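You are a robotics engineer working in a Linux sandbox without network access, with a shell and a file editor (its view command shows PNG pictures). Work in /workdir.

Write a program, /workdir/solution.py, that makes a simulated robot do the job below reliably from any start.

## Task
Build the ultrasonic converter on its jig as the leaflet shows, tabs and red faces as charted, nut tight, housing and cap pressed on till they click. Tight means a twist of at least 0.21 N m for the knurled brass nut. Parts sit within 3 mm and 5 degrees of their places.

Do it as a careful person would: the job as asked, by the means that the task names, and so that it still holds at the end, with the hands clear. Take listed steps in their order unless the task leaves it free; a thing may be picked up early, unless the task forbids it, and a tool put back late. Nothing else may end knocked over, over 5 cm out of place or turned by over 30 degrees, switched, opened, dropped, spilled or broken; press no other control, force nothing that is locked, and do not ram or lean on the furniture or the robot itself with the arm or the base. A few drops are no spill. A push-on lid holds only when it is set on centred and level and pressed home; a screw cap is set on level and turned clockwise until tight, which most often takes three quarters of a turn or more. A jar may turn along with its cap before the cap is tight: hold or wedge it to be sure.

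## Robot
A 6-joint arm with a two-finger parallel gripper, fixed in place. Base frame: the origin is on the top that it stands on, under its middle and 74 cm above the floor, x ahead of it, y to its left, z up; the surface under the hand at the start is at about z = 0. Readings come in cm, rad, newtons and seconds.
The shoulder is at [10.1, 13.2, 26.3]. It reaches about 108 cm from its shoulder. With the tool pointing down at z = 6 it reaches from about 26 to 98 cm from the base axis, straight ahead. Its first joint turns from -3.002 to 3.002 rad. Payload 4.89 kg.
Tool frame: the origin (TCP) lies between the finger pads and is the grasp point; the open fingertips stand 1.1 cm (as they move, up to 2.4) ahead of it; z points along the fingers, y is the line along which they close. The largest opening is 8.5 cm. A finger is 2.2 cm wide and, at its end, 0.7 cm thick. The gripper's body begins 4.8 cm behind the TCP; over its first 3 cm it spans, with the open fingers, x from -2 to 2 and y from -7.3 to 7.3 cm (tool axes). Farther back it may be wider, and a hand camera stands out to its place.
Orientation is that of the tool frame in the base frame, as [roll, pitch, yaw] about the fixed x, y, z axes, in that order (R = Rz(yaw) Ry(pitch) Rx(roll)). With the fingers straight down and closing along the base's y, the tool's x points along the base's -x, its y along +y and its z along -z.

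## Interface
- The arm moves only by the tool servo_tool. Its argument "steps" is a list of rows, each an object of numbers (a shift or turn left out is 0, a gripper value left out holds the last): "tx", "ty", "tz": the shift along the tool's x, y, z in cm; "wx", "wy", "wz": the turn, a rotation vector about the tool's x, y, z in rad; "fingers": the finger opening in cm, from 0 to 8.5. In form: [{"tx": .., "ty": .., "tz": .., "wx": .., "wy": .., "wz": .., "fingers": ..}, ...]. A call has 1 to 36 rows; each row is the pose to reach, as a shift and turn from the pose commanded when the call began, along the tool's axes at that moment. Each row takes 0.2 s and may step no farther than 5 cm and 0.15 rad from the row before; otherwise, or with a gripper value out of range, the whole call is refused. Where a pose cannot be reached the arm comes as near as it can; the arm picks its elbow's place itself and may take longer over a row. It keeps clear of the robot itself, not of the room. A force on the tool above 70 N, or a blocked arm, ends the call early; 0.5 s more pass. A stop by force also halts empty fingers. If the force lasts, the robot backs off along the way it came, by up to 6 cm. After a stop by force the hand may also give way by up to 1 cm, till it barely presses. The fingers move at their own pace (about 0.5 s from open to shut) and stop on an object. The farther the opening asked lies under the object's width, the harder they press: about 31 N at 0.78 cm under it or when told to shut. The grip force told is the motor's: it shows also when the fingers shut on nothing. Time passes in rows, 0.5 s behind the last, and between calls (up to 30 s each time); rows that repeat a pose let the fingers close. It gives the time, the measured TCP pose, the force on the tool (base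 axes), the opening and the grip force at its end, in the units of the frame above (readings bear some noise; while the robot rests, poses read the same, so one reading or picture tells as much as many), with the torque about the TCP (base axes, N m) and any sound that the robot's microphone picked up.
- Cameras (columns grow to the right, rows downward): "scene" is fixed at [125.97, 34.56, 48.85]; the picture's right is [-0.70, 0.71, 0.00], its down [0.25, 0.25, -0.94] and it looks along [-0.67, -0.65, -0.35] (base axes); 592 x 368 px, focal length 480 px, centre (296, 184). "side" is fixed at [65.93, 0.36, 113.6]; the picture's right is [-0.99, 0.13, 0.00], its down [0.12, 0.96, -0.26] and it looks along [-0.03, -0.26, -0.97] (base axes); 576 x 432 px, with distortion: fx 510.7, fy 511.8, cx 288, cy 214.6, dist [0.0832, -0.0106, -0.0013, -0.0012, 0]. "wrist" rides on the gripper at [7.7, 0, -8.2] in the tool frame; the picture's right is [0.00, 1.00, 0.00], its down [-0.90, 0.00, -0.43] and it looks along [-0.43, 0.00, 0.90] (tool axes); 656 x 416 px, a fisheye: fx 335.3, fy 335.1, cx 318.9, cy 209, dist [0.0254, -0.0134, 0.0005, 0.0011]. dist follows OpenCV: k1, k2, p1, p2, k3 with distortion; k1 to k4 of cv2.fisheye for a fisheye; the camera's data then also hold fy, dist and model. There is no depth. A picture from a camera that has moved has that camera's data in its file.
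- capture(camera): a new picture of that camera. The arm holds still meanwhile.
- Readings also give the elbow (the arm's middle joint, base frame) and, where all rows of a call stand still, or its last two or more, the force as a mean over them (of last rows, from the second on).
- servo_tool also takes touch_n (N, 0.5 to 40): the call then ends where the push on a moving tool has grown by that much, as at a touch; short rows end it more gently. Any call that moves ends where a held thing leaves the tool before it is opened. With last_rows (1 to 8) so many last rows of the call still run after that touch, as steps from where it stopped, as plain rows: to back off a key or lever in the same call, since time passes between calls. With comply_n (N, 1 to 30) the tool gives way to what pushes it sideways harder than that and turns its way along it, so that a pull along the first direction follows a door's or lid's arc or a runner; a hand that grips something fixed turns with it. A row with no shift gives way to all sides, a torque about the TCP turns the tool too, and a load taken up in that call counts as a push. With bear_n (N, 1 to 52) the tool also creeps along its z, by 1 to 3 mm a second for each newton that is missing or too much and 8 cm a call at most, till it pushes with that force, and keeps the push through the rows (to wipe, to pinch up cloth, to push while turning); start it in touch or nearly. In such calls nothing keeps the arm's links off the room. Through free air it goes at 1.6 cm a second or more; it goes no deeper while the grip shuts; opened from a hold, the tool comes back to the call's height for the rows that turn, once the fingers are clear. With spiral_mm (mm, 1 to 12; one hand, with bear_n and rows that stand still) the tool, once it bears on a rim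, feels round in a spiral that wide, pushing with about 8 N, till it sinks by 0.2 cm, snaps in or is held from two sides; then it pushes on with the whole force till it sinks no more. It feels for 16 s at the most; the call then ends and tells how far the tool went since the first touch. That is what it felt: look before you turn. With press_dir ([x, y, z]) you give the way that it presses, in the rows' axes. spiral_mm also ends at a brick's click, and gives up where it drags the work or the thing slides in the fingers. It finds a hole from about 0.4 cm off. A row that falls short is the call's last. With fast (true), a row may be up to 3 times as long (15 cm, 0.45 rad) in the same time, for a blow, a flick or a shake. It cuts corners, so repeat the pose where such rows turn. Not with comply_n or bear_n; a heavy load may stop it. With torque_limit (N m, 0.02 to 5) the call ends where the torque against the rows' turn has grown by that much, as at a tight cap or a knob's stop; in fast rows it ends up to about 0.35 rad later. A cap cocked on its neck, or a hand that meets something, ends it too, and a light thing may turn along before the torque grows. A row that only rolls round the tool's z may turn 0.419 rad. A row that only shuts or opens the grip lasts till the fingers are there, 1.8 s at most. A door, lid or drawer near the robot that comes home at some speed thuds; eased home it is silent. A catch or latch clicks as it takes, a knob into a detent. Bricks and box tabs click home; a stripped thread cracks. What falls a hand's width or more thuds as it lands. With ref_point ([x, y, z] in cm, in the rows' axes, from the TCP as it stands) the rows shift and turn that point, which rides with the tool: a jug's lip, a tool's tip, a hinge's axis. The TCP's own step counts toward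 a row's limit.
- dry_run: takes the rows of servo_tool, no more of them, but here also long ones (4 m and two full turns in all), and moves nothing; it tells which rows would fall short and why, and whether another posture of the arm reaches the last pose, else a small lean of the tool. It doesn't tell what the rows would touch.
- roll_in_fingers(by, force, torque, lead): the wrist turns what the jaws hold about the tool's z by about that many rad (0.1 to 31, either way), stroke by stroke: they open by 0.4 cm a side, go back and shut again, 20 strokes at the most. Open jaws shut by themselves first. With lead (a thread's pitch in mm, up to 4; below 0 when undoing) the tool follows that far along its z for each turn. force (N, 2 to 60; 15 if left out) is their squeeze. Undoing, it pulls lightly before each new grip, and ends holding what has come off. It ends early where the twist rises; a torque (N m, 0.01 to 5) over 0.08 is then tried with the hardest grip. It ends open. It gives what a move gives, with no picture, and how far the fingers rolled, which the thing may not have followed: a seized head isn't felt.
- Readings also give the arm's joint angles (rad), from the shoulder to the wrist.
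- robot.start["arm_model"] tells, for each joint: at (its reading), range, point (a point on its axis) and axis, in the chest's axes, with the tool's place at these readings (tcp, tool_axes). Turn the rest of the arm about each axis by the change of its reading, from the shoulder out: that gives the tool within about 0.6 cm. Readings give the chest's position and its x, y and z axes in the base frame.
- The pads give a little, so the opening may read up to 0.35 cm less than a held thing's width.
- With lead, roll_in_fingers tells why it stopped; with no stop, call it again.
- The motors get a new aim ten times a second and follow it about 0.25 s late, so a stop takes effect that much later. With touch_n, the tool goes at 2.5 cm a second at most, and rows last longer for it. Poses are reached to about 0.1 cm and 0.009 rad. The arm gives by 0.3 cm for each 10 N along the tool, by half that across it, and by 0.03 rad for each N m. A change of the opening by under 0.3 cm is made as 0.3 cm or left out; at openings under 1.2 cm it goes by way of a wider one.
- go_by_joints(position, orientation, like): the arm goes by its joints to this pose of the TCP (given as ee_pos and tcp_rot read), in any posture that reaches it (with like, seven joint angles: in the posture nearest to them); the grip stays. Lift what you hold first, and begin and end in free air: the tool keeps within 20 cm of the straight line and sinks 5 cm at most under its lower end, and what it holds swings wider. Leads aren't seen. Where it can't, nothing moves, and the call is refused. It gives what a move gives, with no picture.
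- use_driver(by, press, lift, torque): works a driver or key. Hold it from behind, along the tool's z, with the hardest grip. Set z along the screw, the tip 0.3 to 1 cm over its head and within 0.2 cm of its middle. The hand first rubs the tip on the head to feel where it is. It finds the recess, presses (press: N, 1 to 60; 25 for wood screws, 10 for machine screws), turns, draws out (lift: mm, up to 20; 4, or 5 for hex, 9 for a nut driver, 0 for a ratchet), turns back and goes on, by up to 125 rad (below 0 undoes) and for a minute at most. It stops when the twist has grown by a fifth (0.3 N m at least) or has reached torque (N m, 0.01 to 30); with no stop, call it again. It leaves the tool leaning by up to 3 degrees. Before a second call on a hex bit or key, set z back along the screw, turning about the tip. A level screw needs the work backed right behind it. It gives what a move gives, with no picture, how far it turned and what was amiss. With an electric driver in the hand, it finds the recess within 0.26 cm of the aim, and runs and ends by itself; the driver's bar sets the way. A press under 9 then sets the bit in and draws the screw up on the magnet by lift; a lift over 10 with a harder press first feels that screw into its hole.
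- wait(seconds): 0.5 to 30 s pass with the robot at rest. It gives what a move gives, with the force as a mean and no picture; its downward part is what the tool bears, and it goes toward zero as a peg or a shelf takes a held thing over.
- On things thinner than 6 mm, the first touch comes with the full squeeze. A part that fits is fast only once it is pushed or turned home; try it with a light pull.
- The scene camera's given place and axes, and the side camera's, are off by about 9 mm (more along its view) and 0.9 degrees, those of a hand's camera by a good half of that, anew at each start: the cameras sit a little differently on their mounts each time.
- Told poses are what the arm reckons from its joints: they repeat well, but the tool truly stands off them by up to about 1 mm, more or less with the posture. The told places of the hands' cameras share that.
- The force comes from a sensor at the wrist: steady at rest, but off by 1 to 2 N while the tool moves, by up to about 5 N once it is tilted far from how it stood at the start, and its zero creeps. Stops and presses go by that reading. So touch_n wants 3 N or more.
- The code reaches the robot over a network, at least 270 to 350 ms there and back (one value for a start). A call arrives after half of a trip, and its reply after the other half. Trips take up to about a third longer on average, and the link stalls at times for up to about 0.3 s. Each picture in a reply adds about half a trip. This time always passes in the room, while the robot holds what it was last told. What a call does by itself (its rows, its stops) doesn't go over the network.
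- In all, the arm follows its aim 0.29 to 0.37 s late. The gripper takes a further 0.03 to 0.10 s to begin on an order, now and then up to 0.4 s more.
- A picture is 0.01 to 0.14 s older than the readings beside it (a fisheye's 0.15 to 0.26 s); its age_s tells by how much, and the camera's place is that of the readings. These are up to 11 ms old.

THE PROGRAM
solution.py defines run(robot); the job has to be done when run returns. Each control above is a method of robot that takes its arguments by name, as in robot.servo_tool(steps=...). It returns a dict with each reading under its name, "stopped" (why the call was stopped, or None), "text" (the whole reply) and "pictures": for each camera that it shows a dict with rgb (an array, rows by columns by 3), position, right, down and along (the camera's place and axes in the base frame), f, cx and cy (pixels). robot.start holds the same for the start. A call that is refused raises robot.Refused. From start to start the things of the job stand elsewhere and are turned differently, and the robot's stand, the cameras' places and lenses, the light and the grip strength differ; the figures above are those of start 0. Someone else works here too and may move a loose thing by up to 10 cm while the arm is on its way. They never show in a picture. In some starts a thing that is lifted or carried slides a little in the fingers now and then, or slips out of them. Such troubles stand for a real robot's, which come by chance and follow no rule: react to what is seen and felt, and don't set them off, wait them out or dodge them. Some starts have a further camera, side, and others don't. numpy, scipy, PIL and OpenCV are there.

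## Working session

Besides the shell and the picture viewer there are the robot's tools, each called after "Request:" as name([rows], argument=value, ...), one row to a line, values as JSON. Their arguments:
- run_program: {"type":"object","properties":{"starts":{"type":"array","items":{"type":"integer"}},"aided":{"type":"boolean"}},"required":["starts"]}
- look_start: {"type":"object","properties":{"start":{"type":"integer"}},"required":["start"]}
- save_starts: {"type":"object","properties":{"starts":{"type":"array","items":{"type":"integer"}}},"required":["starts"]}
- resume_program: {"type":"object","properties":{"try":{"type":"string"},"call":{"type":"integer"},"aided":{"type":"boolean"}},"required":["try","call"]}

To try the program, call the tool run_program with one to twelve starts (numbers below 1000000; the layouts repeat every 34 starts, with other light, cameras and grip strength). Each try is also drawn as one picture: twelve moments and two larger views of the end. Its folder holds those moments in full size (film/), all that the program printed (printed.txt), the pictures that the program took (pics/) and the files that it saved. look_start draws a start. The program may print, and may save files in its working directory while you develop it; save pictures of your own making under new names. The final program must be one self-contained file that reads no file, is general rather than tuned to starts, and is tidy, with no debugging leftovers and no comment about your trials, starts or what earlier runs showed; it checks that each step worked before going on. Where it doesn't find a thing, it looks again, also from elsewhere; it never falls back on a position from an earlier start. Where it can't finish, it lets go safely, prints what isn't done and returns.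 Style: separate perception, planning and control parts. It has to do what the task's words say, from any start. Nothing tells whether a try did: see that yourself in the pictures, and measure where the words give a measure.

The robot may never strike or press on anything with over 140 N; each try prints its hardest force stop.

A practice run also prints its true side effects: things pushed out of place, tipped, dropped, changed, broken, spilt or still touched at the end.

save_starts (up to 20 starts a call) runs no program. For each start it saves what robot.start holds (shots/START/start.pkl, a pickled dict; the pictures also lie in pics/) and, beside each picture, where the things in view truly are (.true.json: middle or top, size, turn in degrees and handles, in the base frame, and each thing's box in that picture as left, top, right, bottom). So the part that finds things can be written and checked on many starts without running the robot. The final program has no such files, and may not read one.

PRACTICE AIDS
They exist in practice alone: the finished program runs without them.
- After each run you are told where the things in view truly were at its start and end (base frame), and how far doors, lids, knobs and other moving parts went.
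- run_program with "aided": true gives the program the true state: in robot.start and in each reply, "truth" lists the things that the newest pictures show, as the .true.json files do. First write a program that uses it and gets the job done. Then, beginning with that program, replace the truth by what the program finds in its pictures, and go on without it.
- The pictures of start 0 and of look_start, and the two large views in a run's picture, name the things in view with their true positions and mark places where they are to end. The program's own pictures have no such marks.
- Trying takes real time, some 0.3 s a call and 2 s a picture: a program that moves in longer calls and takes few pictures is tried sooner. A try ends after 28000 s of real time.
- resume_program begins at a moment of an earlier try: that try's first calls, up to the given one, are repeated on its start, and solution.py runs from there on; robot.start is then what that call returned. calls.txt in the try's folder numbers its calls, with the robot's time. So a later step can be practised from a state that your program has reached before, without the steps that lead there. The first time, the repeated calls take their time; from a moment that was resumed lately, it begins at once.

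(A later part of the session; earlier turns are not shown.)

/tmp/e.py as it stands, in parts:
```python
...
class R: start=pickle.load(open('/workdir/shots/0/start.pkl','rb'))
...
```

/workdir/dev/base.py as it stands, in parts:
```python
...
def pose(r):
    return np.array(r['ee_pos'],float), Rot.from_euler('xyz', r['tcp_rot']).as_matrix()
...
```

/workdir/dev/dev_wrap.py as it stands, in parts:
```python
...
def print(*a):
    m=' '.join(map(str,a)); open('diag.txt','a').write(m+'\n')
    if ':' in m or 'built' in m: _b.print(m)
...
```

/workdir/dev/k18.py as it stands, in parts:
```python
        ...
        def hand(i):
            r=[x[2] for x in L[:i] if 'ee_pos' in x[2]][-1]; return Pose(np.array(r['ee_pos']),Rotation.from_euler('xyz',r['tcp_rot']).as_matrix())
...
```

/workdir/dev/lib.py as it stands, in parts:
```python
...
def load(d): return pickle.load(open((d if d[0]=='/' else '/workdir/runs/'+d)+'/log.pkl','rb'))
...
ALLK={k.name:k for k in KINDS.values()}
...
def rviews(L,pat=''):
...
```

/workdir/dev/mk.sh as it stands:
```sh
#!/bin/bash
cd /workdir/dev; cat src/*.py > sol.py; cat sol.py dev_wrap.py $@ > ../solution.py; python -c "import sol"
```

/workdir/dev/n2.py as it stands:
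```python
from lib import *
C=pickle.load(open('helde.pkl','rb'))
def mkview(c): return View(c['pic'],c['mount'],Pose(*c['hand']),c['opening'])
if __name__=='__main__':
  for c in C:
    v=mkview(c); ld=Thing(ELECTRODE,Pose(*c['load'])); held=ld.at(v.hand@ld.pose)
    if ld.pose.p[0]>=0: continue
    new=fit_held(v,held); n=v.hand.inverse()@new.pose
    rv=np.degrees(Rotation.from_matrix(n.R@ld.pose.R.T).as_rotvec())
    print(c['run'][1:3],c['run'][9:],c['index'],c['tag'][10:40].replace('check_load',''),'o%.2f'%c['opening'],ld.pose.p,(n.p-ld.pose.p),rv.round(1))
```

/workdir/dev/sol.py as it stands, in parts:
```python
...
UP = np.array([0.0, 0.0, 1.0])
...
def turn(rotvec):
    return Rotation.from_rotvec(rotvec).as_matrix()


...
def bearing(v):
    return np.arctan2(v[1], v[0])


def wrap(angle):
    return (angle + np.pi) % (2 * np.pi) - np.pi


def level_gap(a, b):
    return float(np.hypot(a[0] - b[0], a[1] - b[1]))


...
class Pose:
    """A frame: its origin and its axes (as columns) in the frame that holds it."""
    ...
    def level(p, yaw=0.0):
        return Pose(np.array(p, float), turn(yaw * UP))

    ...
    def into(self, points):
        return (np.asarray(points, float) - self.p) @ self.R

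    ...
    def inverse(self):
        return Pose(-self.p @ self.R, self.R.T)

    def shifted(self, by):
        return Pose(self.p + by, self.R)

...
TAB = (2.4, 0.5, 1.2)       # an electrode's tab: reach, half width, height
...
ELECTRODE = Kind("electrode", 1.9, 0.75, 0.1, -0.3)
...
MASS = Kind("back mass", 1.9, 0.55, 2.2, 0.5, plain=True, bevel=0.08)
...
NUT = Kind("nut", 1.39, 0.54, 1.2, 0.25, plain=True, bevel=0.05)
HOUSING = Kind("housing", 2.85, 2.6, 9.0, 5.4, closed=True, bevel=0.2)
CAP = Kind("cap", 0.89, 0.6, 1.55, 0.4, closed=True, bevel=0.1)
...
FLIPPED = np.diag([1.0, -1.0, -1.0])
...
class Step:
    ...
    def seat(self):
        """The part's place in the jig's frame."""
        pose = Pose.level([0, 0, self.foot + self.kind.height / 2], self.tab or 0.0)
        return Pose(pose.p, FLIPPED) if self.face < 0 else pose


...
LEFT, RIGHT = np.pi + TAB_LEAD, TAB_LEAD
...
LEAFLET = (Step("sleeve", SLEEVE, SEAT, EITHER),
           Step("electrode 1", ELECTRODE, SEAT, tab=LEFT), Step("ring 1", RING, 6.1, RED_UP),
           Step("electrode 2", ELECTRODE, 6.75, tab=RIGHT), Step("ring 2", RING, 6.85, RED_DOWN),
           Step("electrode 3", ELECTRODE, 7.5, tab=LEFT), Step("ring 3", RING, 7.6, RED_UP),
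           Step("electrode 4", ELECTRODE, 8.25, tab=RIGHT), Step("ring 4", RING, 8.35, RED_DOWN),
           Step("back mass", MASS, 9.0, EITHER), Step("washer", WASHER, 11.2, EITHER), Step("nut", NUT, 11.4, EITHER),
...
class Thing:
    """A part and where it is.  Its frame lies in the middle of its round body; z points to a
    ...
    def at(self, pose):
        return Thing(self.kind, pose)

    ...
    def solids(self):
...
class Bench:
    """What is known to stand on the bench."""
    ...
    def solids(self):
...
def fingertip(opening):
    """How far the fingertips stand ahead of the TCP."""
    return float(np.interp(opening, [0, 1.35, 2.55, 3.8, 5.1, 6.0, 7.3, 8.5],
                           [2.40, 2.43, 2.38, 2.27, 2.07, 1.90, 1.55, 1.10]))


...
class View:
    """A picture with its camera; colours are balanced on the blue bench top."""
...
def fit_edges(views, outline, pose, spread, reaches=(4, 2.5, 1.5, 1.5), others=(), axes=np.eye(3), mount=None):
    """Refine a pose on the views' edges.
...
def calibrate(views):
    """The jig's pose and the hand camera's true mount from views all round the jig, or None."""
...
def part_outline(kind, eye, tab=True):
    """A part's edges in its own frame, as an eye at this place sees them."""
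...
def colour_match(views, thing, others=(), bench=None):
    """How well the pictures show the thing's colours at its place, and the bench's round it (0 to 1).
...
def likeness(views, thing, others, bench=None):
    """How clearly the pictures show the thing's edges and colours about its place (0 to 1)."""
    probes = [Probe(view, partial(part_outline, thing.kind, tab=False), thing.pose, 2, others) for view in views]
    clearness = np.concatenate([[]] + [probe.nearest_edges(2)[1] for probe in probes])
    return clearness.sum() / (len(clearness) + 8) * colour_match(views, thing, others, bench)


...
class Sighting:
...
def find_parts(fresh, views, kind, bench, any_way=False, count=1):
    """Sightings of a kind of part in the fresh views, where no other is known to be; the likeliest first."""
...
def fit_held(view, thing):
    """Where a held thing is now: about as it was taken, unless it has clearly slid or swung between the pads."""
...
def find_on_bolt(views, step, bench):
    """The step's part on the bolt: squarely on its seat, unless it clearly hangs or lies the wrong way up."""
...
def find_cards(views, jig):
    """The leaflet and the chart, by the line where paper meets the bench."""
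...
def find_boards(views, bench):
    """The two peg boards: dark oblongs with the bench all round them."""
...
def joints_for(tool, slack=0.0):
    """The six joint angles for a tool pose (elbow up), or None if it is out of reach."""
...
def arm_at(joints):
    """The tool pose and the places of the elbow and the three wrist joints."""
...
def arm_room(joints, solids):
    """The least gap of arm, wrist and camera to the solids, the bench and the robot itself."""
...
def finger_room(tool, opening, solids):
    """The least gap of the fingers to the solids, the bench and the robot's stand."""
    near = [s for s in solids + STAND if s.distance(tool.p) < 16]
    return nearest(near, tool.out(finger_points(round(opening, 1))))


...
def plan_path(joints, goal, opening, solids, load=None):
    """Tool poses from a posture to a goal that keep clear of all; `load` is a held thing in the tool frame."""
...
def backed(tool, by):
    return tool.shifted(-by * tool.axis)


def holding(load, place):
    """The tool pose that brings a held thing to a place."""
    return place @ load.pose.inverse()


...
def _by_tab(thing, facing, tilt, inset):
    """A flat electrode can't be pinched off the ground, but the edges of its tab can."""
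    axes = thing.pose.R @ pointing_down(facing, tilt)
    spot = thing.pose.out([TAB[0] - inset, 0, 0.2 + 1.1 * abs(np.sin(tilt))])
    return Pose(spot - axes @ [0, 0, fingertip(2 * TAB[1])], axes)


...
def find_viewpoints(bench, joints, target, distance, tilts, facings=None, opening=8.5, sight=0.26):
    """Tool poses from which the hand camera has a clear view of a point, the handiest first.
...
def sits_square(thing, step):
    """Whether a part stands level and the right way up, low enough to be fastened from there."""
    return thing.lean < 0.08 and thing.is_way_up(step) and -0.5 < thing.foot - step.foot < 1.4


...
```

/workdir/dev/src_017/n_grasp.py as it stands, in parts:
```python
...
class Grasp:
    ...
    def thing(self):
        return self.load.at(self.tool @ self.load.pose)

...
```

```bash
cd /workdir/dev; export OMP_NUM_THREADS=1; sed -n 1,190p src/m_arm.py; python - <<'EOF'
import pickle,numpy as np
s=pickle.load(open('/workdir/shots/251/start.pkl','rb'))
for j in s['arm_model']['joints'] if 'joints' in s['arm_model'] else s['arm_model']: print(j)
print(s['ee_pos'],s['tcp_rot'])
EOF
```

```text
# ----------------------------------------------------------------------------
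# Planning: the arm and the room it needs
# ----------------------------------------------------------------------------

SHOULDER = np.array([6.0, 0.0, 26.3])
UPPER_ARM, FOREARM, SIDESTEP, WRIST, HAND = 42.5, 39.2, 13.4, 10.0, 24.2
JOINT_LOW = np.array([-2.85, -1.5, 0.3, -1.05, 0.5, -2.9])
JOINT_HIGH = np.array([2.85, 1.85, 2.7, 4.65, 2.64, 2.9])


def joints_for(tool, slack=0.0):
    """The six joint angles for a tool pose (elbow up), or None if it is out of reach."""
    wrist = tool.p - HAND * tool.axis - SHOULDER
    reach = np.hypot(wrist[0], wrist[1])
    if reach < SIDESTEP + 1:
        return None
    base = wrap(bearing(wrist) - np.arcsin(SIDESTEP / reach))
    ahead, left = heading(base), heading(base + np.pi / 2)
    link = unit(np.cross(tool.axis, left))
    end = wrist - SIDESTEP * left - WRIST * link
    bend = (end @ end - UPPER_ARM ** 2 - FOREARM ** 2) / (2 * UPPER_ARM * FOREARM)
    if abs(bend) > 1:
        return None
    elbow = np.arccos(bend)
    lift = np.arctan2(end @ ahead, end[2]) - np.arctan2(FOREARM * np.sin(elbow), UPPER_ARM + FOREARM * bend)
    pitch = lift + elbow - np.arctan2(-link[2], link @ ahead)
    roll = np.arctan2(np.cross(-link, tool.R[:, 0]) @ tool.axis, -link @ tool.R[:, 0])
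    joints = np.array([base, lift, elbow, pitch, np.arccos(tool.axis @ left), roll])
    return joints if (joints >= JOINT_LOW - slack).all() and (joints <= JOINT_HIGH + slack).all() else None


def arm_at(joints):
    """The tool pose and the places of the elbow and the three wrist joints."""
    base, lift, bend, pitch, swing, roll = joints
    ahead, left = heading(base), heading(base + np.pi / 2)

    def along(angle):
        return np.sin(angle) * ahead + np.cos(angle) * UP

    elbow = SHOULDER + UPPER_ARM * along(lift)
    first = elbow + FOREARM * along(lift + bend)
    link = along(np.pi / 2 + lift + bend - pitch)
    second = first + SIDESTEP * left
    third = second + WRIST * link
    z = np.cos(swing) * left + np.sin(swing) * np.cross(left, link)
    x = -np.cos(roll) * link - np.sin(roll) * np.cross(z, link)
    return Pose(third + HAND * z, np.stack([x, np.cross(z, x), z], 1)), (elbow, first, second, third)


def _balls(start, end, radius, count):
    return np.c_[np.linspace(start, end, count), np.full(count, radius)]


def _skin(low, high, spacing):
    """Points all over a box's surface."""
    points = grid(*[np.linspace(a, b, int((b - a) / spacing) + 2) for a, b in zip(low, high)])
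    return points[((points == low) | (points == high)).any(1)]


@lru_cache(maxsize=None)
def finger_points(opening):
    return np.vstack([_skin(low, high, 0.8 if high[2] > 0 else 1.1) for low, high in finger_boxes(opening)])


HAND_BALLS = np.vstack([_balls([0, 0, -11], [0, 0, -24], 4.2, 5),
                        [[8.2, 0, -9.3, 2.3], [5.3, 0, -10.5, 1.6], [-4.5, 0, -10.5, 2.3]]])


def _apart(balls, others):
    gaps = np.linalg.norm(balls[:, None, :3] - others[None, :, :3], axis=-1) - balls[:, 3:] - others[:, 3]
    return float(gaps.min())


def arm_room(joints, solids):
    """The least gap of arm, wrist and camera to the solids, the bench and the robot itself."""
    tool, (elbow, first, second, third) = arm_at(joints)
    left = heading(joints[0] + np.pi / 2)
    trunk = np.vstack([_balls(SHOULDER - 14 * UP, SHOULDER + 2 * UP, 7.0, 4),
                       _balls(SHOULDER, SHOULDER + 15 * left, 7.0, 4),
                       _balls(SHOULDER + 13.8 * left, elbow + 13.8 * left, 5.5, 10)])
    forearm = _balls(elbow, first, 4.8, 10)
    wrist = np.vstack([_balls(first, second, 5.0, 4), _balls(1.4 * second - 0.4 * third, third, 5.0, 4),
                       [[*(third - 3 * tool.axis), 4.5]]])
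    hand = np.c_[tool.out(HAND_BALLS[:, :3]), HAND_BALLS[:, 3]]
    fingers = _balls(tool.out([0, -4, -4]), tool.out([0, 4, -4]), 4.0, 3)
    upper = np.vstack([_balls(SHOULDER + 13.8 * left, elbow + 13.8 * left, 7.5, 12),
                       _balls(elbow, elbow + 13.8 * left, 6.0, 4)])
    body = np.vstack([upper, forearm, wrist, hand])
    return min(nearest(solids + STAND, body[:, :3], body[:, 3]),
               _apart(np.vstack([forearm[-1:], wrist, hand, fingers]), trunk),
               _apart(np.vstack([hand[[0, 1, 5, 6, 7]], fingers]), np.vstack([forearm, wrist[:2]])))


def finger_room(tool, opening, solids):
    """The least gap of the fingers to the solids, the bench and the robot's stand."""
    near = [s for s in solids + STAND if s.distance(tool.p) < 16]
    return nearest(near, tool.out(finger_points(round(opening, 1))))


def has_room(tool, opening, solids, gap, arm_gap=1.0):
    joints = joints_for(tool)
    return (joints is not None and finger_room(tool, opening, solids) >= gap
            and arm_room(joints, solids) >= arm_gap)


def line(start, end, step=4.0, swing=0.12):
    """Poses along the straight way from one pose to another, without the first."""
    rotation = Rotation.from_matrix(start.R.T @ end.R).as_rotvec()
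    count = int(max(np.linalg.norm(end.p - start.p) / step, np.linalg.norm(rotation) / swing)) + 1
    return [Pose(start.p + f * (end.p - start.p), start.R @ turn(f * rotation))
            for f in np.arange(1, count + 1) / count]


def _sweep(start, end):
    """Joint angles from one posture to another, in steps that fit a row."""
    poses = [arm_at(joints)[0] for joints in np.linspace(start, end, 7)]
    pace = max(max(np.linalg.norm(a.p - b.p) / 4.5, a.angle_to(b) / 0.135) for a, b in zip(poses, poses[1:]))
    return list(np.linspace(start, end, int(6 * pace) + 2)[1:])


def _detours(joints, height):
    """Ways from a posture to others at the height or above it, or nearer the robot, from which the way is likelier to be free."""
    tool = arm_at(joints)[0]
    inward = -heading(bearing(tool.p - SHOULDER))
    shifts = [(height + rise - tool.p[2]) * UP + pull * inward for rise in (0, 3, 7, 14) for pull in (0, 12)]
    near = [joints_for(tool.shifted(shift)) for shift in shifts if np.linalg.norm(shift) > 1]
    near = [[]] + [[q] for q in near if q is not None]
    hub = np.array([joints[0], 0.05, 1.85, 1.9, np.pi / 2, joints[5]])
    return near + [way + [hub] for way in near[::3]]


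def _level_routes(start, end, height):
    """Routes that keep the tool at about one height, where the joints' own way would arch."""
    tools = [arm_at(q)[0] for q in np.linspace(start, end, 7)[1:-1]]
    routes = [[joints_for(tool.shifted((height + rise - tool.p[2]) * UP)) for tool in tools] for rise in (0, 3, 7)]
    return [[start, *route, end] for route in routes if all(q is not None for q in route)]


def _wander(start, end, is_free):
    """A route found by growing free moves at random from both ends till they meet, or None."""
    chance, trees = np.random.default_rng(0), ([[start]], [[end]])
    for count in range(500):
        ours, theirs = trees[count % 2], trees[1 - count % 2]
        aim = start + chance.random() * (end - start) + chance.normal(0, 0.4, 6)
        branch = min(ours, key=lambda b: np.linalg.norm(b[-1] - aim))
        tip = branch[-1] + chance.uniform(0.1, 0.4) * unit(aim - branch[-1])
        if is_free([branch[-1], tip]):
            ours.append(branch + [tip])
            other = min(theirs, key=lambda b: np.linalg.norm(b[-1] - tip))
            if is_free([tip, other[-1]]):
                route = ours[-1] + other[::-1]
                return route[::-1] if count % 2 else route
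    return None


def plan_path(joints, goal, opening, solids, load=None):
    """Tool poses from a posture to a goal that keep clear of all; `load` is a held thing in the tool frame."""
    end = joints_for(goal)
    if end is None:
        return None
    carried = None if load is None else load.points

    def room(q):
        tool = arm_at(q)[0]
        gaps = [finger_room(tool, opening, solids), arm_room(q, solids)]
        return min(gaps + ([] if load is None else [nearest(solids + STAND, tool.out(carried))]))

    ends = [(arm_at(q)[0].p, room(q)) for q in (joints, end)]

    def enough(q):
        tool = arm_at(q)[0]
        same = joints_for(tool, 0.1)
        return (same is not None and np.allclose(same, q, atol=0.01)
                and room(q) >= min([2.5] + [gap - 0.3 + 0.1 * np.linalg.norm(tool.p - p) for p, gap in ends]))

    def is_free(route):
        return all(enough(q) for a, b in zip(route, route[1:]) for q in np.linspace(a, b, 2 * len(_sweep(a, b)) + 1)[1:])

    def cost(route):
        """The shorter the better; a load is carried no higher than need be."""
        top = 0.0 if load is None else max(arm_at(q)[0].p[2] for q in [*route, *np.add(route[1:], route[:-1]) / 2])
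        return np.abs(np.diff(route, axis=0))[:, :5].sum() + 0.1 * len(route) + 0.3 * top

    height = max(p[2] for p, _ in ends)
    routes = [[joints, *out, *back[::-1], end] for out in _detours(joints, height) for back in _detours(end, height)]
    routes = sorted(routes + _level_routes(joints, end, height), key=cost)
    route = next(filter(is_free, routes), None) or _wander(joints, end, is_free)
    return route and [arm_at(q)[0] for a, b in zip(route, route[1:]) for q in _sweep(a, b)]


at
range
point
axis
slides
tcp
tool_axes
[51.79, -28.88, 32.94] [3.141, 0.0, 3.141]
```

```bash
cd /workdir/dev; export OMP_NUM_THREADS=1; python - <<'EOF'
import pickle,numpy as np
from lib import *
s=pickle.load(open('/workdir/shots/251/start.pkl','rb'))
print(s['arm_model']['at'],s['arm_model']['range'])
for jp,yaw in (((27.5,-49),-90),((27.5,-54),-90),((17.5,-54),-90),((51,-27.5),180),((15.2,54.1),45),((55.5,16.6),-135)):
    jig=Pose.level([*jp,0],np.radians(yaw))
    for tab in (LEFT,RIGHT):
        th=Thing(ELECTRODE,jig@Pose.level([0,0,8],tab)); r=[]
        for facing in (np.pi,0):
            q=joints_for(_ if False else __import__('sol')._by_tab(th,facing,0,-0.15),0.6); r.append(None if q is None else round(q[5],2))
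        print(jp,yaw,round(tab,1),r)
EOF
grep -n "joint" /workdir/runs/033_start228/diag.txt | head -3
```

```text
[-0.81228, 0.11641, 0.0, 1.74847, 1.86488, 1.57149, -0.81158] [[-2.96706, 2.96706], [-1.65806, 1.95477], [0.0, 0.0], [0.03491, 2.86234], [-1.15192, 4.76475], [-2.96706, 2.96706], [-3.05433, 3.05433]]
(27.5, -49) -90 3.2 [np.float64(-2.99), np.float64(0.16)]
(27.5, -49) -90 0.0 [np.float64(0.14), np.float64(-3.0)]
(27.5, -54) -90 3.2 [np.float64(-3.0), np.float64(0.14)]
(27.5, -54) -90 0.0 [np.float64(0.13), np.float64(-3.01)]
(17.5, -54) -90 3.2 [np.float64(3.09), np.float64(-0.05)]
(17.5, -54) -90 0.0 [np.float64(-0.05), np.float64(3.1)]
(51, -27.5) 180 3.2 [np.float64(-0.78), np.float64(2.36)]
(51, -27.5) 180 0.0 [np.float64(2.29), np.float64(-0.86)]
(15.2, 54.1) 45 3.2 [np.float64(-2.77), np.float64(0.38)]
(15.2, 54.1) 45 0.0 [np.float64(0.34), np.float64(-2.8)]
(55.5, 16.6) -135 3.2 [np.float64(-0.7), np.float64(2.44)]
(55.5, 16.6) -135 0.0 [np.float64(2.37), np.float64(-0.77)]
```

```bash
cd /workdir/dev; export OMP_NUM_THREADS=1; cat > n3.py <<'EOF'
from lib import *
import json
s=pickle.load(open('/workdir/shots/251/start.pkl','rb'))
H=Pose(np.array(s['ee_pos']),Rotation.from_euler('xyz',s['tcp_rot']).as_matrix())
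T=H.inverse()@View(s['pictures']['wrist']).told
def pic(k):
    f='/workdir/runs/034_start251/pics/%03d_wrist'%k
    d=json.load(open(f+'.json')); d['rgb']=cv2.imread(f+'.png')[...,::-1].copy(); return d
def view(k,o,m=None):
    d=pic(k); h=View(d).told@T.inverse(); return View(d,m,h,o)
V=[view(k,8.5) for k in (5,9,12,14,17)]
fit=calibrate(V); print(fit.pose.p,np.degrees(fit.pose.yaw),fit.support,fit.mount)
b=Bench(jig=fit.pose)
v=view(62,2.5,fit.mount); W=[v]+[view(k,8.5,fit.mount) for k in (20,22,25,27,30,33)]
b.boards=find_boards(W,b)
els=[s_.thing for s_ in find_parts(W,W,ELECTRODE,b,False,4) if s_.score>0.4]
els=_d=[e for i,e in enumerate(els) if all(level_gap(e.pose.p,o.pose.p)>2 for o in els[:i])]
print([e.pose.p for e in els])
els.sort(key=lambda e:e.pose.p[0]+e.pose.p[1]); rest=els[1:]
C=[c for c in pickle.load(open('helde.pkl','rb')) if '251' not in c['run']]
for k in (71,77,79,84,86):
    v=view(k,1.0,fit.mount)
    for x,z in ((-2.55,2.62),(-2.5,2.66),(-2.6,2.58)):
        ld=Pose(np.array([x,0,z]),FLIPPED.copy())
        held=Thing(ELECTRODE,v.hand@ld); new=fit_held(v,held); n=v.hand.inverse()@new.pose
        print(k,n.p-ld.p,np.degrees(Rotation.from_matrix(n.R@ld.R.T).as_rotvec()).round(1))
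        C.append(dict(run='034_start251',index=k,tag='electrode 1:_bring/_aim',pic=pic(k),mount=fit.mount,hand=(v.hand.p,v.hand.R),opening=1.0,load=(ld.p,ld.R),loose=[('electrode',t.pose.p,t.pose.R) for t in rest]))
pickle.dump(C,open('helde.pkl','wb'))
print([c['load'][1].round(2) for c in C if c['run']=='033_start239'][0])
EOF
python n3.py
cat > n4.py <<'EOF'
from lib import *
out=[]
for d in sorted(glob.glob('/workdir/runs/03[03]_start*'))+sorted(glob.glob('/workdir/runs/027_start*')):
    L=load(d); V=rviews(L,'^electrode')
    for i,v in enumerate(V):
        if '_inspect' in v.tag and '_aim' in V[i-1].tag and i+1<len(V) and '_inspect' in V[i+1].tag:
            a=V[i-1]; step=next(s for s in LEAFLET if v.tag.startswith(s.name))
            rel=[k for k in range(a.index,v.index) if 'let_go' in L[k][3]]
            if not rel: continue
            st=L[rel[0]][2]; hand=Pose(np.array(st['ee_pos']),Rotation.from_euler('xyz',st['tcp_rot']).as_matrix())
            g=[w for w in V[i:i+4] if '_inspect' in w.tag and w.tag.startswith(step.name) and w.index-v.index<10]
            sg=find_on_bolt(g,step,v.bench); seat=v.bench.jig@step.seat
            if sg.score<0.35 or not sits_square(sg.thing,step): continue
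            t=hand.inverse()@sg.thing.pose; tab=t.out([2.35,0,0.6])
            pads=seat.into(hand.out([tab[0],0,tab[2]]))
            out.append((os.path.basename(d),a.index,t.p,t.R,np.degrees(wrap(sg.thing.pose.yaw-seat.yaw)),np.degrees(np.arctan2(pads[1],pads[0]))))
    del L,V
pickle.dump(out,open('rel.pkl','wb'))
for side in (1,-1):
    A=np.array([(o[4],o[5]) for o in out if o[2][0]*side>0]); print(side,len(A),'err sd',A[:,0].std().round(2),'max',np.abs(A[:,0]).max().round(1),'corr',np.corrcoef(A.T)[0,1].round(2),'resid',(A[:,0]-A[:,1]).mean().round(2),(A[:,0]-A[:,1]).std().round(2))
EOF
python n4.py
```

```text
[ 27.5  -44.08   0.  ] -90.1148082817465 0.7497065772208992 [ 0.25 -0.31  0.16 -0.   -0.01  0.  ]
[array([ 32.16, -71.32,   2.05]), array([ 26.21, -70.8 ,   2.05]), array([ 33.02, -61.74,   2.05]), array([ 27.05, -61.23,   2.05])]
71 [-0.03 -0.1  -0.06] [ 0.1  1.3 -0.9]
71 [ 0.12 -0.03 -0.3 ] [-0.2 10.2 -2.1]
71 [-0.01 -0.12  0.  ] [ 0.   0.4 -0.3]
77 [-0.06 -0.15 -0.01] [-0.  -1.1  0.8]
77 [-0.15 -0.15 -0.01] [-0.  -1.2  0.8]
77 [-0.02 -0.16  0.05] [-0.1 -2.   1.1]
79 [ 0.25 -0.03 -0.38] [-0.3 11.  -2.5]
79 [-0.17 -0.1  -0.01] [0.  0.5 9. ]
79 [-0.  -0.1  0. ] [0.  0.7 0. ]
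84 [-0.33 -0.01 -0.01] [-0.  -0.2 -2.7]
84 [-0.07 -0.12 -0.34] [ 0.1 -7.  -0.1]
84 [-0.25 -0.02 -0.01] [-0.  -0.3 -2.7]
86 [-0.28 -0.09 -0.02] [-0.  -7.9 -0.6]
86 [ 0.64 -0.11 -1.01] [-0.1 -2.3 -0.2]
86 [-0.24 -0.09  0.03] [-0.  -7.9 -0.5]
[[ 1. -0. -0.]
 [-0. -1.  0.]
 [-0. -0. -1.]]
1 71 err sd 1.18 max 2.8 corr 0.63 resid -0.11 1.73
-1 28 err sd 5.9 max 21.8 corr 0.96 resid -0.38 1.72
```

```bash
cd /workdir/dev; export OMP_NUM_THREADS=1; cp -r src src_034; cat > n5.py <<'EOF'
from lib import *
from n2 import C, mkview
import sol
@dataclass
class Backdrop:
    solid: object
    def hides(self, eye, points, margin=0.0):
        return self.solid.hides(eye, eye + 6 * (points - eye), 0.2)

BEND=np.array([TAB[0]-0.05,0,0.6])
def fit_about(view, thing, spread, others, reaches, tab=True):
    def outline(eye):
        return part_outline(thing.kind, eye + BEND, tab) - np.r_[BEND, 0, 0, 0]
    fit = fit_edges([view], outline, thing.pose @ Pose(BEND), spread, reaches, others, view.hand.R)
    thing = thing.at(fit.pose @ Pose(-BEND))
    return Sighting(thing, fit.support * colour_match([view], thing, others))

def new_fit(view, thing, behind, verbose=False):
    others=[Backdrop(s) for t in behind for s in t.solids()]
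    axes, pads = view.hand.R, view.hand.out([0, 0, fingertip(view.opening) - 0.5])
    kept = fit_about(view, thing, (0.15, 0.03, 0.03, 0.01, 0.02, 0.05), others, (8, 5, 3, 2, 1.5))
    roughs = [thing.at(Pose(pads + rise * UP, turn(swing * axes[:, 1])) @ thing.pose.shifted(-pads))
              for swing in np.arange(-1, 1.01, 0.125) for rise in np.arange(-2.4, 1.3, 0.2)]
    roughs.sort(key=lambda rough: -likeness([view], rough, others))
    moved = max((fit_about(view, rough, (0.15, 0.03, 0.2, 0.02, 0.1, 0.05), others, (4, 3, 2, 1.5)) for rough in roughs[:6]), key=lambda s: s.score)
    return kept,moved
def desc(v,t,ld):
    n=v.hand.inverse()@t.pose
    return '%s %s'%(n.p-ld.pose.p,np.degrees(Rotation.from_matrix(n.R@ld.pose.R.T).as_rotvec()).round(1))
def prep(c):
    v=mkview(c); ld=Thing(ELECTRODE,Pose(*c['load'])); held=ld.at(v.hand@ld.pose)
    behind=[Thing(ELECTRODE,Pose(p,R)) for k,p,R in c['loose'] if k=='electrode']
    return v,ld,held,behind
if __name__=='__main__':
  for i,c in enumerate(C):
    if c['load'][0][0]>=0 or not ('251' in c['run'] or '217' in c['run'] or '218' in c['run']): continue
    v,ld,held,behind=prep(c)
    k,m=new_fit(v,held,behind)
    print(i,c['run'][9:],c['index'],ld.pose.p,'K%.2f'%k.score,desc(v,k.thing,ld),'M%.2f'%m.score,desc(v,m.thing,ld))
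EOF
python n5.py | sed 's/  */ /g'
```

```text
4 217 88 [-2.55 0. 2.57] K0.50 [ 0.02 0.07 -0.05] [ 0. -1.2 -1.7] M0.45 [ 0.04 0.25 -0.31] [-0.2 8.3 -5.9]
5 217 90 [-2.57 0.06 3.46] K0.41 [-0.41 0.05 -0. ] [ 0.2 0.3 -1.1] M0.53 [ 0.02 0.12 -0.25] [ -1.1 -47.2 -2. ]
6 217 92 [-2.56 0.05 3.46] K0.12 [-0.37 0.02 0.01] [ 0.1 0.5 -0.8] M0.49 [-0.35 0.11 -0.61] [ -0.4 -10.3 -2.5]
7 217 118 [-2.55 0. 2.64] K0.52 [-0.01 0.08 -0.03] [-0.1 -0.6 -1.8] M0.45 [ 0.58 0.01 -0.07] [ 0.2 -57.3 -0.5]
8 217 120 [-2.56 -0.06 3.56] K0.30 [ 0.07 0.06 -0.01] [-0. -0.3 -1.9] M0.47 [-0.39 0.05 -0.29] [ -0.2 -37.6 -1.5]
9 217 123 [-2.5 -0. 3.56] K0.23 [ 0.03 -0.05 0.05] [-0. 1.3 0.6] M0.51 [-0.15 0.05 -0.72] [-0.1 -5.7 -2.4]
10 217 146 [-2.51 0. 2.61] K0.57 [-0.07 0.05 -0.05] [ 0. -1.1 -1.2] M0.44 [ 0.19 -0.01 -0.59] [-0. 16.5 0.4]
13 217 224 [-2.53 0. 2.62] K0.57 [ 0.02 0.04 -0.07] [-0.1 -1.6 -0.8] M0.60 [-0.15 0.04 0.1 ] [-0.1 -2.6 -0.8]
14 217 226 [-2.54 -0.02 3.53] K0.25 [ 0.17 -0.03 -0.03] [-0. -0.7 0.7] M0.49 [-0.16 -0.04 2.16] [ 0.2 -5. 1.1]
15 217 229 [-2.48 0.04 3.53] K0.30 [ 0.03 -0.03 0.03] [0.1 0.9 0.1] M0.59 [-0.15 0.01 -0.71] [ 0. -6.2 -1.2]
16 217 252 [-2.56 0. 2.62] K0.02 [-0.06 0.29 0.07] [ 0.1 1.7 -6.6] M0.41 [0.22 0.01 1.22] [-0.3 19.2 -0.2]
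17 217 254 [-2.58 0.1 1.99] K0.18 [ 0.07 -0. 0.03] [ 0.1 0.7 -0. ] M0.31 [ 1.02 -0.04 1.41] [-1.4 49.9 2.3]
18 217 260 [-2.45 0.11 3. ] K0.12 [-0.1 0.16 0.04] [ 0.1 1.1 -4.7] M0.63 [0.53 0.02 0.35] [ 0.7 17.3 -1.4]
19 217 263 [-2.49 -0.09 2.57] K0.04 [-0.28 0.05 0.01] [ 0.2 0.6 -1.6] M0.66 [ 0.19 -0.02 0.84] [ 0.4 2.2 -0.8]
20 217 265 [-2.31 0.06 3.59] K0.42 [-0.02 -0.03 0.03] [0. 0.8 0.7] M0.49 [-0.01 -0.04 0.01] [0.1 2.2 0.9]
21 217 300 [-2.53 0. 2.61] K0.50 [-0.04 0.01 0. ] [-0. 0. -0.1] M0.46 [ 0.11 -0.02 -0.15] [0. 6.2 0.5]
22 217 365 [-1.77 -0. 3.71] K0.33 [ 0.14 -0.01 -0. ] [-0. -0.1 0.3] M0.31 [-1.25 -0.03 1.48] [-0.2 17.3 0.8]
24 218 87 [-2.54 -0. 2.63] K0.50 [-0.02 -0.11 0.09] [-0. 2.2 2.6] M0.57 [ 0.16 -0.08 -0.07] [0.2 3.8 1.9]
25 218 129 [-2.43 -0.11 2.64] K0.57 [ 0.03 -0.24 0.05] [-0.1 1.2 6.1] M0.46 [ 0.29 -0.14 0.15] [ 1.4 -45.5 1.9]
26 218 132 [-2.38 -0.36 2.65] K0.68 [-0.01 -0.03 0.01] [0. 0.3 0.7] M0.68 [ 0. -0.03 -0. ] [0.1 0.4 0.7]
28 218 225 [-2.52 0. 2.6 ] K0.60 [ 0.06 0.03 -0.02] [ 0. -0.6 -0.8] M0.66 [-0.22 0.05 0.27] [ 0.1 -2. -1.3]
276 251 71 [-2.55 0. 2.62] K0.52 [ 0.07 -0.01 -0.03] [ 0.1 -0.8 0.3] M0.43 [ 0.21 -0.09 -0.32] [-0.3 11.2 2.1]
277 251 71 [-2.5 0. 2.66] K0.54 [-0.01 -0.03 -0.02] [ 0.1 -0.3 0.7] M0.58 [ 0.1 -0.03 -0.17] [ 0.1 -0.7 0.6]
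278 251 71 [-2.6 0. 2.58] K0.55 [ 0.15 -0.02 -0.03] [ 0. -0.7 0.5] M0.45 [ 0.24 -0.13 -0.24] [-0.1 11.4 3.1]
279 251 77 [-2.55 0. 2.62] K0.45 [-0.03 -0. -0.04] [ 0.1 -1. -0. ] M0.47 [ 0.02 -0. -0.09] [ 0.2 -1. -0.1]
280 251 77 [-2.5 0. 2.66] K0.45 [-0.11 -0.08 -0.05] [ 0.1 -1.1 1.7] M0.51 [ 0.04 -0.06 -0.2 ] [ 0.3 -0.7 1.3]
281 251 77 [-2.6 0. 2.58] K0.46 [ 0.05 -0.01 -0.04] [ 0.1 -0.8 0.3] M0.56 [-0.02 -0.16 0.06] [ 0.3 -2.6 3.5]
282 251 79 [-2.55 0. 2.62] K0.59 [ 0.06 -0.11 -0.06] [-0. -1.5 2.5] M0.68 [ 0.06 -0.04 -0.05] [-0.2 -1.2 1. ]
283 251 79 [-2.5 0. 2.66] K0.59 [-0.02 -0.07 -0.05] [-0. -1.1 1.6] M0.68 [ 0.02 -0.04 -0.1 ] [-0.2 -1.2 1. ]
284 251 79 [-2.6 0. 2.58] K0.55 [ 0.14 -0.11 -0.06] [ 0. -1.4 2.6] M0.68 [ 0.11 -0.12 -0.04] [ 0. -1.9 2.8]
285 251 84 [-2.55 0. 2.62] K0.23 [ 0.02 0.08 -0.06] [-0.2 -1.4 -1.6] M0.41 [-0.07 -0. 0.01] [ -0. -20.1 0.2]
286 251 84 [-2.5 0. 2.66] K0.31 [-0.04 0.11 0.01] [-0.2 0.2 -2.4] M0.38 [ 0.48 -0.01 0.96] [-0.2 21.5 0.3]
287 251 84 [-2.6 0. 2.58] K0.28 [ 0.09 -0.1 -0.03] [-0.1 -0.7 2.4] M0.38 [ 0.46 -0.02 1.18] [-0.3 21.5 0.6]
288 251 86 [-2.55 0. 2.62] K0.44 [-0.05 -0.1 -0.23] [-0. -5.1 2.3] M0.70 [ 0.55 -0.1 -0.83] [ 0. -3.4 2.2]
289 251 86 [-2.5 0. 2.66] K0.42 [-0.13 -0.07 -0.24] [ 0.1 -5.3 1.5] M0.70 [ 0.51 -0.1 -0.88] [ 0. -3.4 2.3]
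290 251 86 [-2.6 0. 2.58] K0.46 [ 0.03 -0.07 -0.22] [ 0. -5.1 1.7] M0.71 [ 0.4 -0.09 -0.59] [ 0.2 -4.7 2. ]
```

```bash
cd /workdir/dev; export OMP_NUM_THREADS=1; cat > n6.py <<'EOF'
exec(open('n3.py').read().split("C=[c for")[0])
for k in (71,77,79,84,86):
    v=view(k,1.0,fit.mount); print(k,v.hand.p,'tilt %.2f'%np.arcsin(v.hand.R[2,0]),'facing %.0f'%np.degrees(bearing(v.hand.R[:,0])),joints_for(v.hand,0.6))
v=view(86,1.0,fit.mount)
W=[view(k,8.5,fit.mount) for k in (5,9,12,14,17,20,22,25,27,30,33,37)]
b.cards=find_cards(W,b.jig)
for K in (HOUSING,MASS,NUT,CAP):
    b.loose+=[s_.thing for s_ in find_parts(W,W,K,b)[:1]]
b.loose+=rest
print([(t.kind.name,t.pose.p) for t in b.loose])
pickle.dump((b,v.hand),open('b251.pkl','wb'))
for name,tool in (('at',v.hand),('down',v.hand.shifted(-3*UP)),('back',backed(v.hand.shifted(-3*UP),7))):
    q=joints_for(tool,0.6); print(name,q,arm_room(q,b.solids()),finger_room(tool,2.5,b.solids()))
    goal=find_viewpoints(b,q,rest[0].pose.p,32,(0,0.3))[0]; t=time.time()
    p=plan_path(q,goal,8.5,b.solids()); print(p and len(p),time.time()-t)
EOF
timeout 500 python n6.py
```

```text
[ 27.5  -44.08   0.  ] -90.1148082817465 0.7497065772208992 [ 0.25 -0.31  0.16 -0.   -0.01  0.  ]
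[array([ 32.16, -71.32,   2.05]), array([ 26.21, -70.8 ,   2.05]), array([ 33.02, -61.74,   2.05]), array([ 27.05, -61.23,   2.05])]
71 [ 27.62 -41.57  16.74] tilt -0.00 facing 90 [-1.38  0.16  2.18  2.34  1.57  0.18]
77 [ 27.43 -41.52  15.79] tilt -0.18 facing 95 [-1.37  0.15  2.32  2.65  1.59  0.11]
79 [ 27.5  -41.78  16.26] tilt -0.01 facing 95 [-1.39  0.17  2.19  2.37  1.57  0.1 ]
84 [ 27.45 -41.8   16.49] tilt -0.02 facing 94 [-1.38  0.16  2.2   2.38  1.58  0.12]
86 [ 12.74 -73.27   5.89] tilt 0.54 facing 80 [-1.67  1.14  0.75  1.35  1.53  0.06]
[('housing', array([ 11.5 , -56.48,   2.85])), ('back mass', array([  8.3 , -43.44,   1.1 ])), ('nut', array([ 17.4 , -45.21,   0.6 ])), ('cap', array([ 42.09, -67.61,   0.77])), ('electrode', array([ 32.16, -71.32,   2.05])), ('electrode', array([ 27.05, -61.23,   2.05])), ('electrode', array([ 33.02, -61.74,   2.05]))]
at [-1.67  1.14  0.75  1.35  1.53  0.06] 7.69179977120357 3.279270149633683
7 0.048309326171875
down [-1.67  1.18  0.76  1.4   1.53  0.06] 7.325428837396967 0.27927014963368313
7 0.049028873443603516
back [-1.68  1.26  0.43  1.15  1.54  0.06] 7.683982786285878 6.300164302993826
7 0.03745222091674805
```

```bash
cd /workdir/dev; cat dev_wrap.py; cat > guard.py <<'EOF'

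_plan_path=plan_path; _fails=[0]
def plan_path(joints,*a,**k):
    p=_plan_path(joints,*a,**k)
    _fails[0]=0 if p is not None else _fails[0]+1
    if p is None: print('DEV no path from',np.round(joints,3))
    if _fails[0]>=4: raise RuntimeError('DEV stuck')
    return p
EOF
./mk.sh guard.py
```

```text
# ---- dev harness
import pickle, traceback, time as _time, sys as _sys
np.set_printoptions(precision=2,suppress=True,linewidth=200)
class Rec:
    def __init__(s,robot):
        s.r=robot; s.start=robot.start; s.Refused=robot.Refused; s.log=[('start',{},dict(robot.start),'')]; s.states=[]
    def __getattr__(s,name):
        f=getattr(s.r,name)
        def call(**kw):
            fr=_sys._getframe(1); names=[]; step=''; B=None
            while fr:
                if fr.f_code.co_name=='run': break
                names.append(fr.f_code.co_name)
                if fr.f_code.co_name=='do': step=fr.f_locals['step'].name
                if isinstance(fr.f_locals.get('self'),Scout): B=fr.f_locals['self']
                fr=fr.f_back
            tag=step+':'+'/'.join(n for n in names[::-1] if n not in('do','follow','picture','<genexpr>','<listcomp>'))
            r=f(**kw); d=dict(r)
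            if name!='capture': d.pop('truth',None); d.pop('pictures',None)
            elif B is not None: d['state']=_freeze(B)
            s.log.append((name,kw,d,tag)); return r
        return call
    def save(s): pickle.dump(s.log,open('log.pkl','wb'))
def _plain(x):
    if isinstance(x,Kind): return ('Kind',x.name)
    if hasattr(x,'__dataclass_fields__'): return (type(x).__name__,{k:_plain(getattr(x,k)) for k in x.__dataclass_fields__})
    if isinstance(x,list): return [_plain(y) for y in x]
    return x.copy() if isinstance(x,np.ndarray) else x
def _freeze(B): return {k:_plain(v) for k,v in vars(B).items() if k not in('hand','report')}
import builtins as _b
def print(*a):
    m=' '.join(map(str,a)); open('diag.txt','a').write(m+'\n')
    if ':' in m or 'built' in m: _b.print(m)
_run=run
def run(robot):
    R=Rec(robot)
    try: _run(R)
    except BaseException: traceback.print_exc(file=_sys.stdout)
    finally: R.save()
```

Request:
run_program(starts=[251], aided=false)

```text
start 251: the program ran to its end; ended at 979 s after 345 calls; force stops 0; side effects: none; picture: runs/036_start251/film.png
truly, at the start (base frame, cm): white insulating sleeve middle [30.9, -29.7, 3.5], turned -95.0 degrees; copper electrode middle [27.1, -60.9, 2.6], turned 73.0 degrees; piezo ring middle [26.0, -17.2, 2.3], turned -95.0 degrees; copper electrode middle [33.1, -61.9, 2.6], turned -83.0 degrees; piezo ring middle [32.0, -17.7, 2.3], turned -95.0 degrees; copper electrode middle [26.2, -70.4, 2.6], turned 100.0 degrees; piezo ring middle [31.5, -23.7, 2.3], turned -95.0 degrees; copper electrode middle [32.2, -71.4, 2.6], turned -103.0 degrees; piezo ring middle [25.5, -23.2, 2.3], turned -95.0 degrees; steel back mass middle [8.3, -43.4, 1.1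], turned 10.0 degrees; thick washer middle [25.0, -29.1, 2.1], turned -95.0 degrees; knurled brass nut middle [17.4, -45.1, 0.6], turned 110.0 degrees; black converter housing middle [11.2, -55.8, 2.9], turned 114.0 degrees; red dust cap middle [42.1, -67.5, 0.8], turned 141.0 degrees; leaflet middle [54.7, -16.1, 13.3], turned -99.0 degrees; ring board middle [28.5, -23.4, 1.2], turned -95.0 degrees
truly, at the end (base frame, cm): white insulating sleeve middle [27.5, -44.0, 7.5], turned -109.0 degrees; copper electrode middle [27.4, -44.2, 8.8], turned -92.0 degrees; piezo ring middle [27.4, -43.9, 6.4], turned -142.0 degrees; copper electrode middle [27.5, -44.2, 7.3], turned -89.0 degrees; piezo ring middle [27.4, -43.9, 7.2], turned -124.0 degrees; copper electrode middle [27.4, -43.7, 8.1], turned 92.0 degrees; piezo ring middle [27.4, -44.0, 7.9], turned -140.0 degrees; copper electrode middle [27.4, -43.7, 6.6], turned 89.0 degrees; piezo ring middle [27.5, -44.0, 8.7], turned -113.0 degrees; steel back mass middle [27.5, -44.0, 10.1], turned -65.0 degrees; thick washer middle [27.6, -44.0, 11.3], turned -112.0 degrees; knurled brass nut middle [27.5, -44.0, 12.0], turned 88.0 degrees; black converter housing middle [27.5, -44.0, 10.0], turned -139.0 degrees; red dust cap middle [27.5, -44.0, 14.8], turned 112.0 degrees; ring board middle [28.5, -23.4, 1.2], turned -95.0 degrees; electrode board middle [29.6, -66.2, 1.2], turned -95.0 degrees
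The converter is built.
```

```bash
cd /workdir/dev; export OMP_NUM_THREADS=1; cat > n7.py <<'EOF'
exec(open('n3.py').read().split("C=[c for")[0])
b,hand=pickle.load(open('b251.pkl','rb'))
v=view(86,1.0,fit.mount)
pads=np.array([0,0,fingertip(1.0)-0.5])
for rise in (-0.8,-0.4,0,0.4):
  for sw in (-0.54,):
    ld=Pose(pads+[0,0,rise],turn([0,sw,0]))@Pose(np.array([-2.55,0,2.62])-pads,FLIPPED.copy())
    held=Thing(ELECTRODE,v.hand@ld); place=held.pose.shifted(-held.foot*UP)
    new=fit_held(v,held); tool=holding(Thing(ELECTRODE,v.hand.inverse()@new.pose),place)
    print(rise,'lean %.2f -> %.2f'%(held.lean,new.lean),'tilt %.2f'%np.arcsin(tool.R[2,0]),joints_for(tool,0.6),joints_for(backed(tool,7),0.6))
q=np.array([-1.68,1.35,0.15,1.0,1.54,0.06])
goal=find_viewpoints(b,q,rest[0].pose.p,32,(0,0.3))[0]; t=time.time()
p=plan_path(q,goal,8.5,b.solids()); print('from elbow 0.15:',p and len(p),'%.0f s'%(time.time()-t))
EOF
timeout 550 python n7.py | tail -5
```

```text
-0.8 lean 0.00 -> 1.10 tilt 1.51 None None
-0.4 lean 0.00 -> 0.31 tilt 0.22 [-1.67  0.93  1.23  1.94  1.55  0.08] [-1.67  0.88  1.13  1.79  1.55  0.08]
0 lean 0.00 -> 0.31 tilt 0.22 [-1.67  0.93  1.23  1.94  1.55  0.08] [-1.67  0.88  1.13  1.79  1.55  0.08]
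0.4 lean 0.00 -> 0.38 tilt 0.15 [-1.66  0.91  1.3   2.07  1.56  0.08] [-1.66  0.84  1.24  1.93  1.56  0.08]
from elbow 0.15: 7 0 s
```

```bash
cd /workdir/dev; export OMP_NUM_THREADS=1; cat > n8.py <<'EOF'
from lib import *
b,hand=pickle.load(open('b251.pkl','rb'))
for t in b.loose: t.kind=ALLK[t.kind.name]
for q in ([-1.68,1.45,0.035,1.0,1.54,0.06],[-1.68,1.6,0.035,0.6,1.54,0.06],[-1.68,1.7,0.035,0.3,1.54,0.06],[-1.68,1.62,0.1,0.6,1.54,0.06],[-1.4,0.3,2.0,2.3,1.57,3.05],[-1.4,0.3,2.0,2.3,0.3,0],[-1.4,-0.2,2.85,2.3,1.57,0]):
    q=np.array(q); tool=arm_at(q)[0]
    goal=find_viewpoints(b,q,b.loose[-1].pose.p,32,(0,0.3))[0]; t=time.time()
    p=plan_path(q,goal,8.5,b.solids()); print(q,tool.p,'room %.1f %.1f'%(arm_room(q,b.solids()),finger_room(tool,8.5,b.solids())),p and len(p),'%.0f s'%(time.time()-t),flush=True)
EOF
timeout 550 python n8.py
```

```text
[-1.68  1.45  0.04  1.    1.54  0.06] [ 11.47 -79.89   8.72] room 7.7 7.2 None 6 s
[-1.68  1.6   0.04  0.6   1.54  0.06] [ 12.88 -67.06   1.6 ] room 0.8 -0.1 None 6 s
[-1.68  1.7   0.04  0.3   1.54  0.06] [ 13.72 -59.4    1.23] room -4.1 -0.8 None 7 s
[-1.68  1.62  0.1   0.6   1.54  0.06] [ 13.11 -64.96  -1.16] room -2.9 -2.8 10 0 s
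[-1.4   0.3   2.    2.3   1.57  3.05] [ 28.03 -48.76  16.58] room 7.4 5.2 5 0 s
[-1.4  0.3  2.   2.3  0.3  0. ] [ 50.79 -44.83  33.63] room 7.4 8.3 None 6 s
[-1.4  -0.2   2.85  2.3   1.57  0.  ] [21.12 -8.71  7.23] room -2.3 -0.7 20 0 s
```

```bash
cd /workdir/dev; export OMP_NUM_THREADS=1; cat ed.py; cat src_034/*.py > oldsol.py; grep -n "_pads_hold\|fit_held\|tab=True\|, True)" src/*.py; grep -n "hand.straight\|hand.shift\|hand.follow" src/*.py | wc -l
```

```text
def sub(fn,old,new,cnt=1):
    s=open('/workdir/dev/src/'+fn).read(); assert old in s,(fn,old); open('/workdir/dev/src/'+fn,'w').write(s.replace(old,new,cnt))
def between(fn,start,end,new):
    s=open('/workdir/dev/src/'+fn).read(); i=s.index(start); j=s.index(end,i+1) if end else len(s); open('/workdir/dev/src/'+fn,'w').write(s[:i]+new+s[j:])
src/f_parts.py:21:def part_outline(kind, eye, tab=True):
src/f_parts.py:268:    fit = fit_part(views, thing.at(pose), (0.03, 0.03, 1e-3, 1e-3, 1e-3, 0.05), others, None, (1.5, 1.5), pose.R, True)
src/f_parts.py:281:def fit_held(view, thing):
src/f_parts.py:298:    ways = [axes for axes in attitudes(kind, True) if abs(axes[2, 2]) > 0.5]
src/n_grasp.py:98:def _pads_hold(grasp):
src/n_grasp.py:129:    return filter(_pads_hold, (Grasp(thing.at(thing.pose), tool, thing.at(skew @ tool.inverse() @ thing.pose), width, gape)
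src/s_job.py:111:        self.held = fit_held(view, self.held)
23
```

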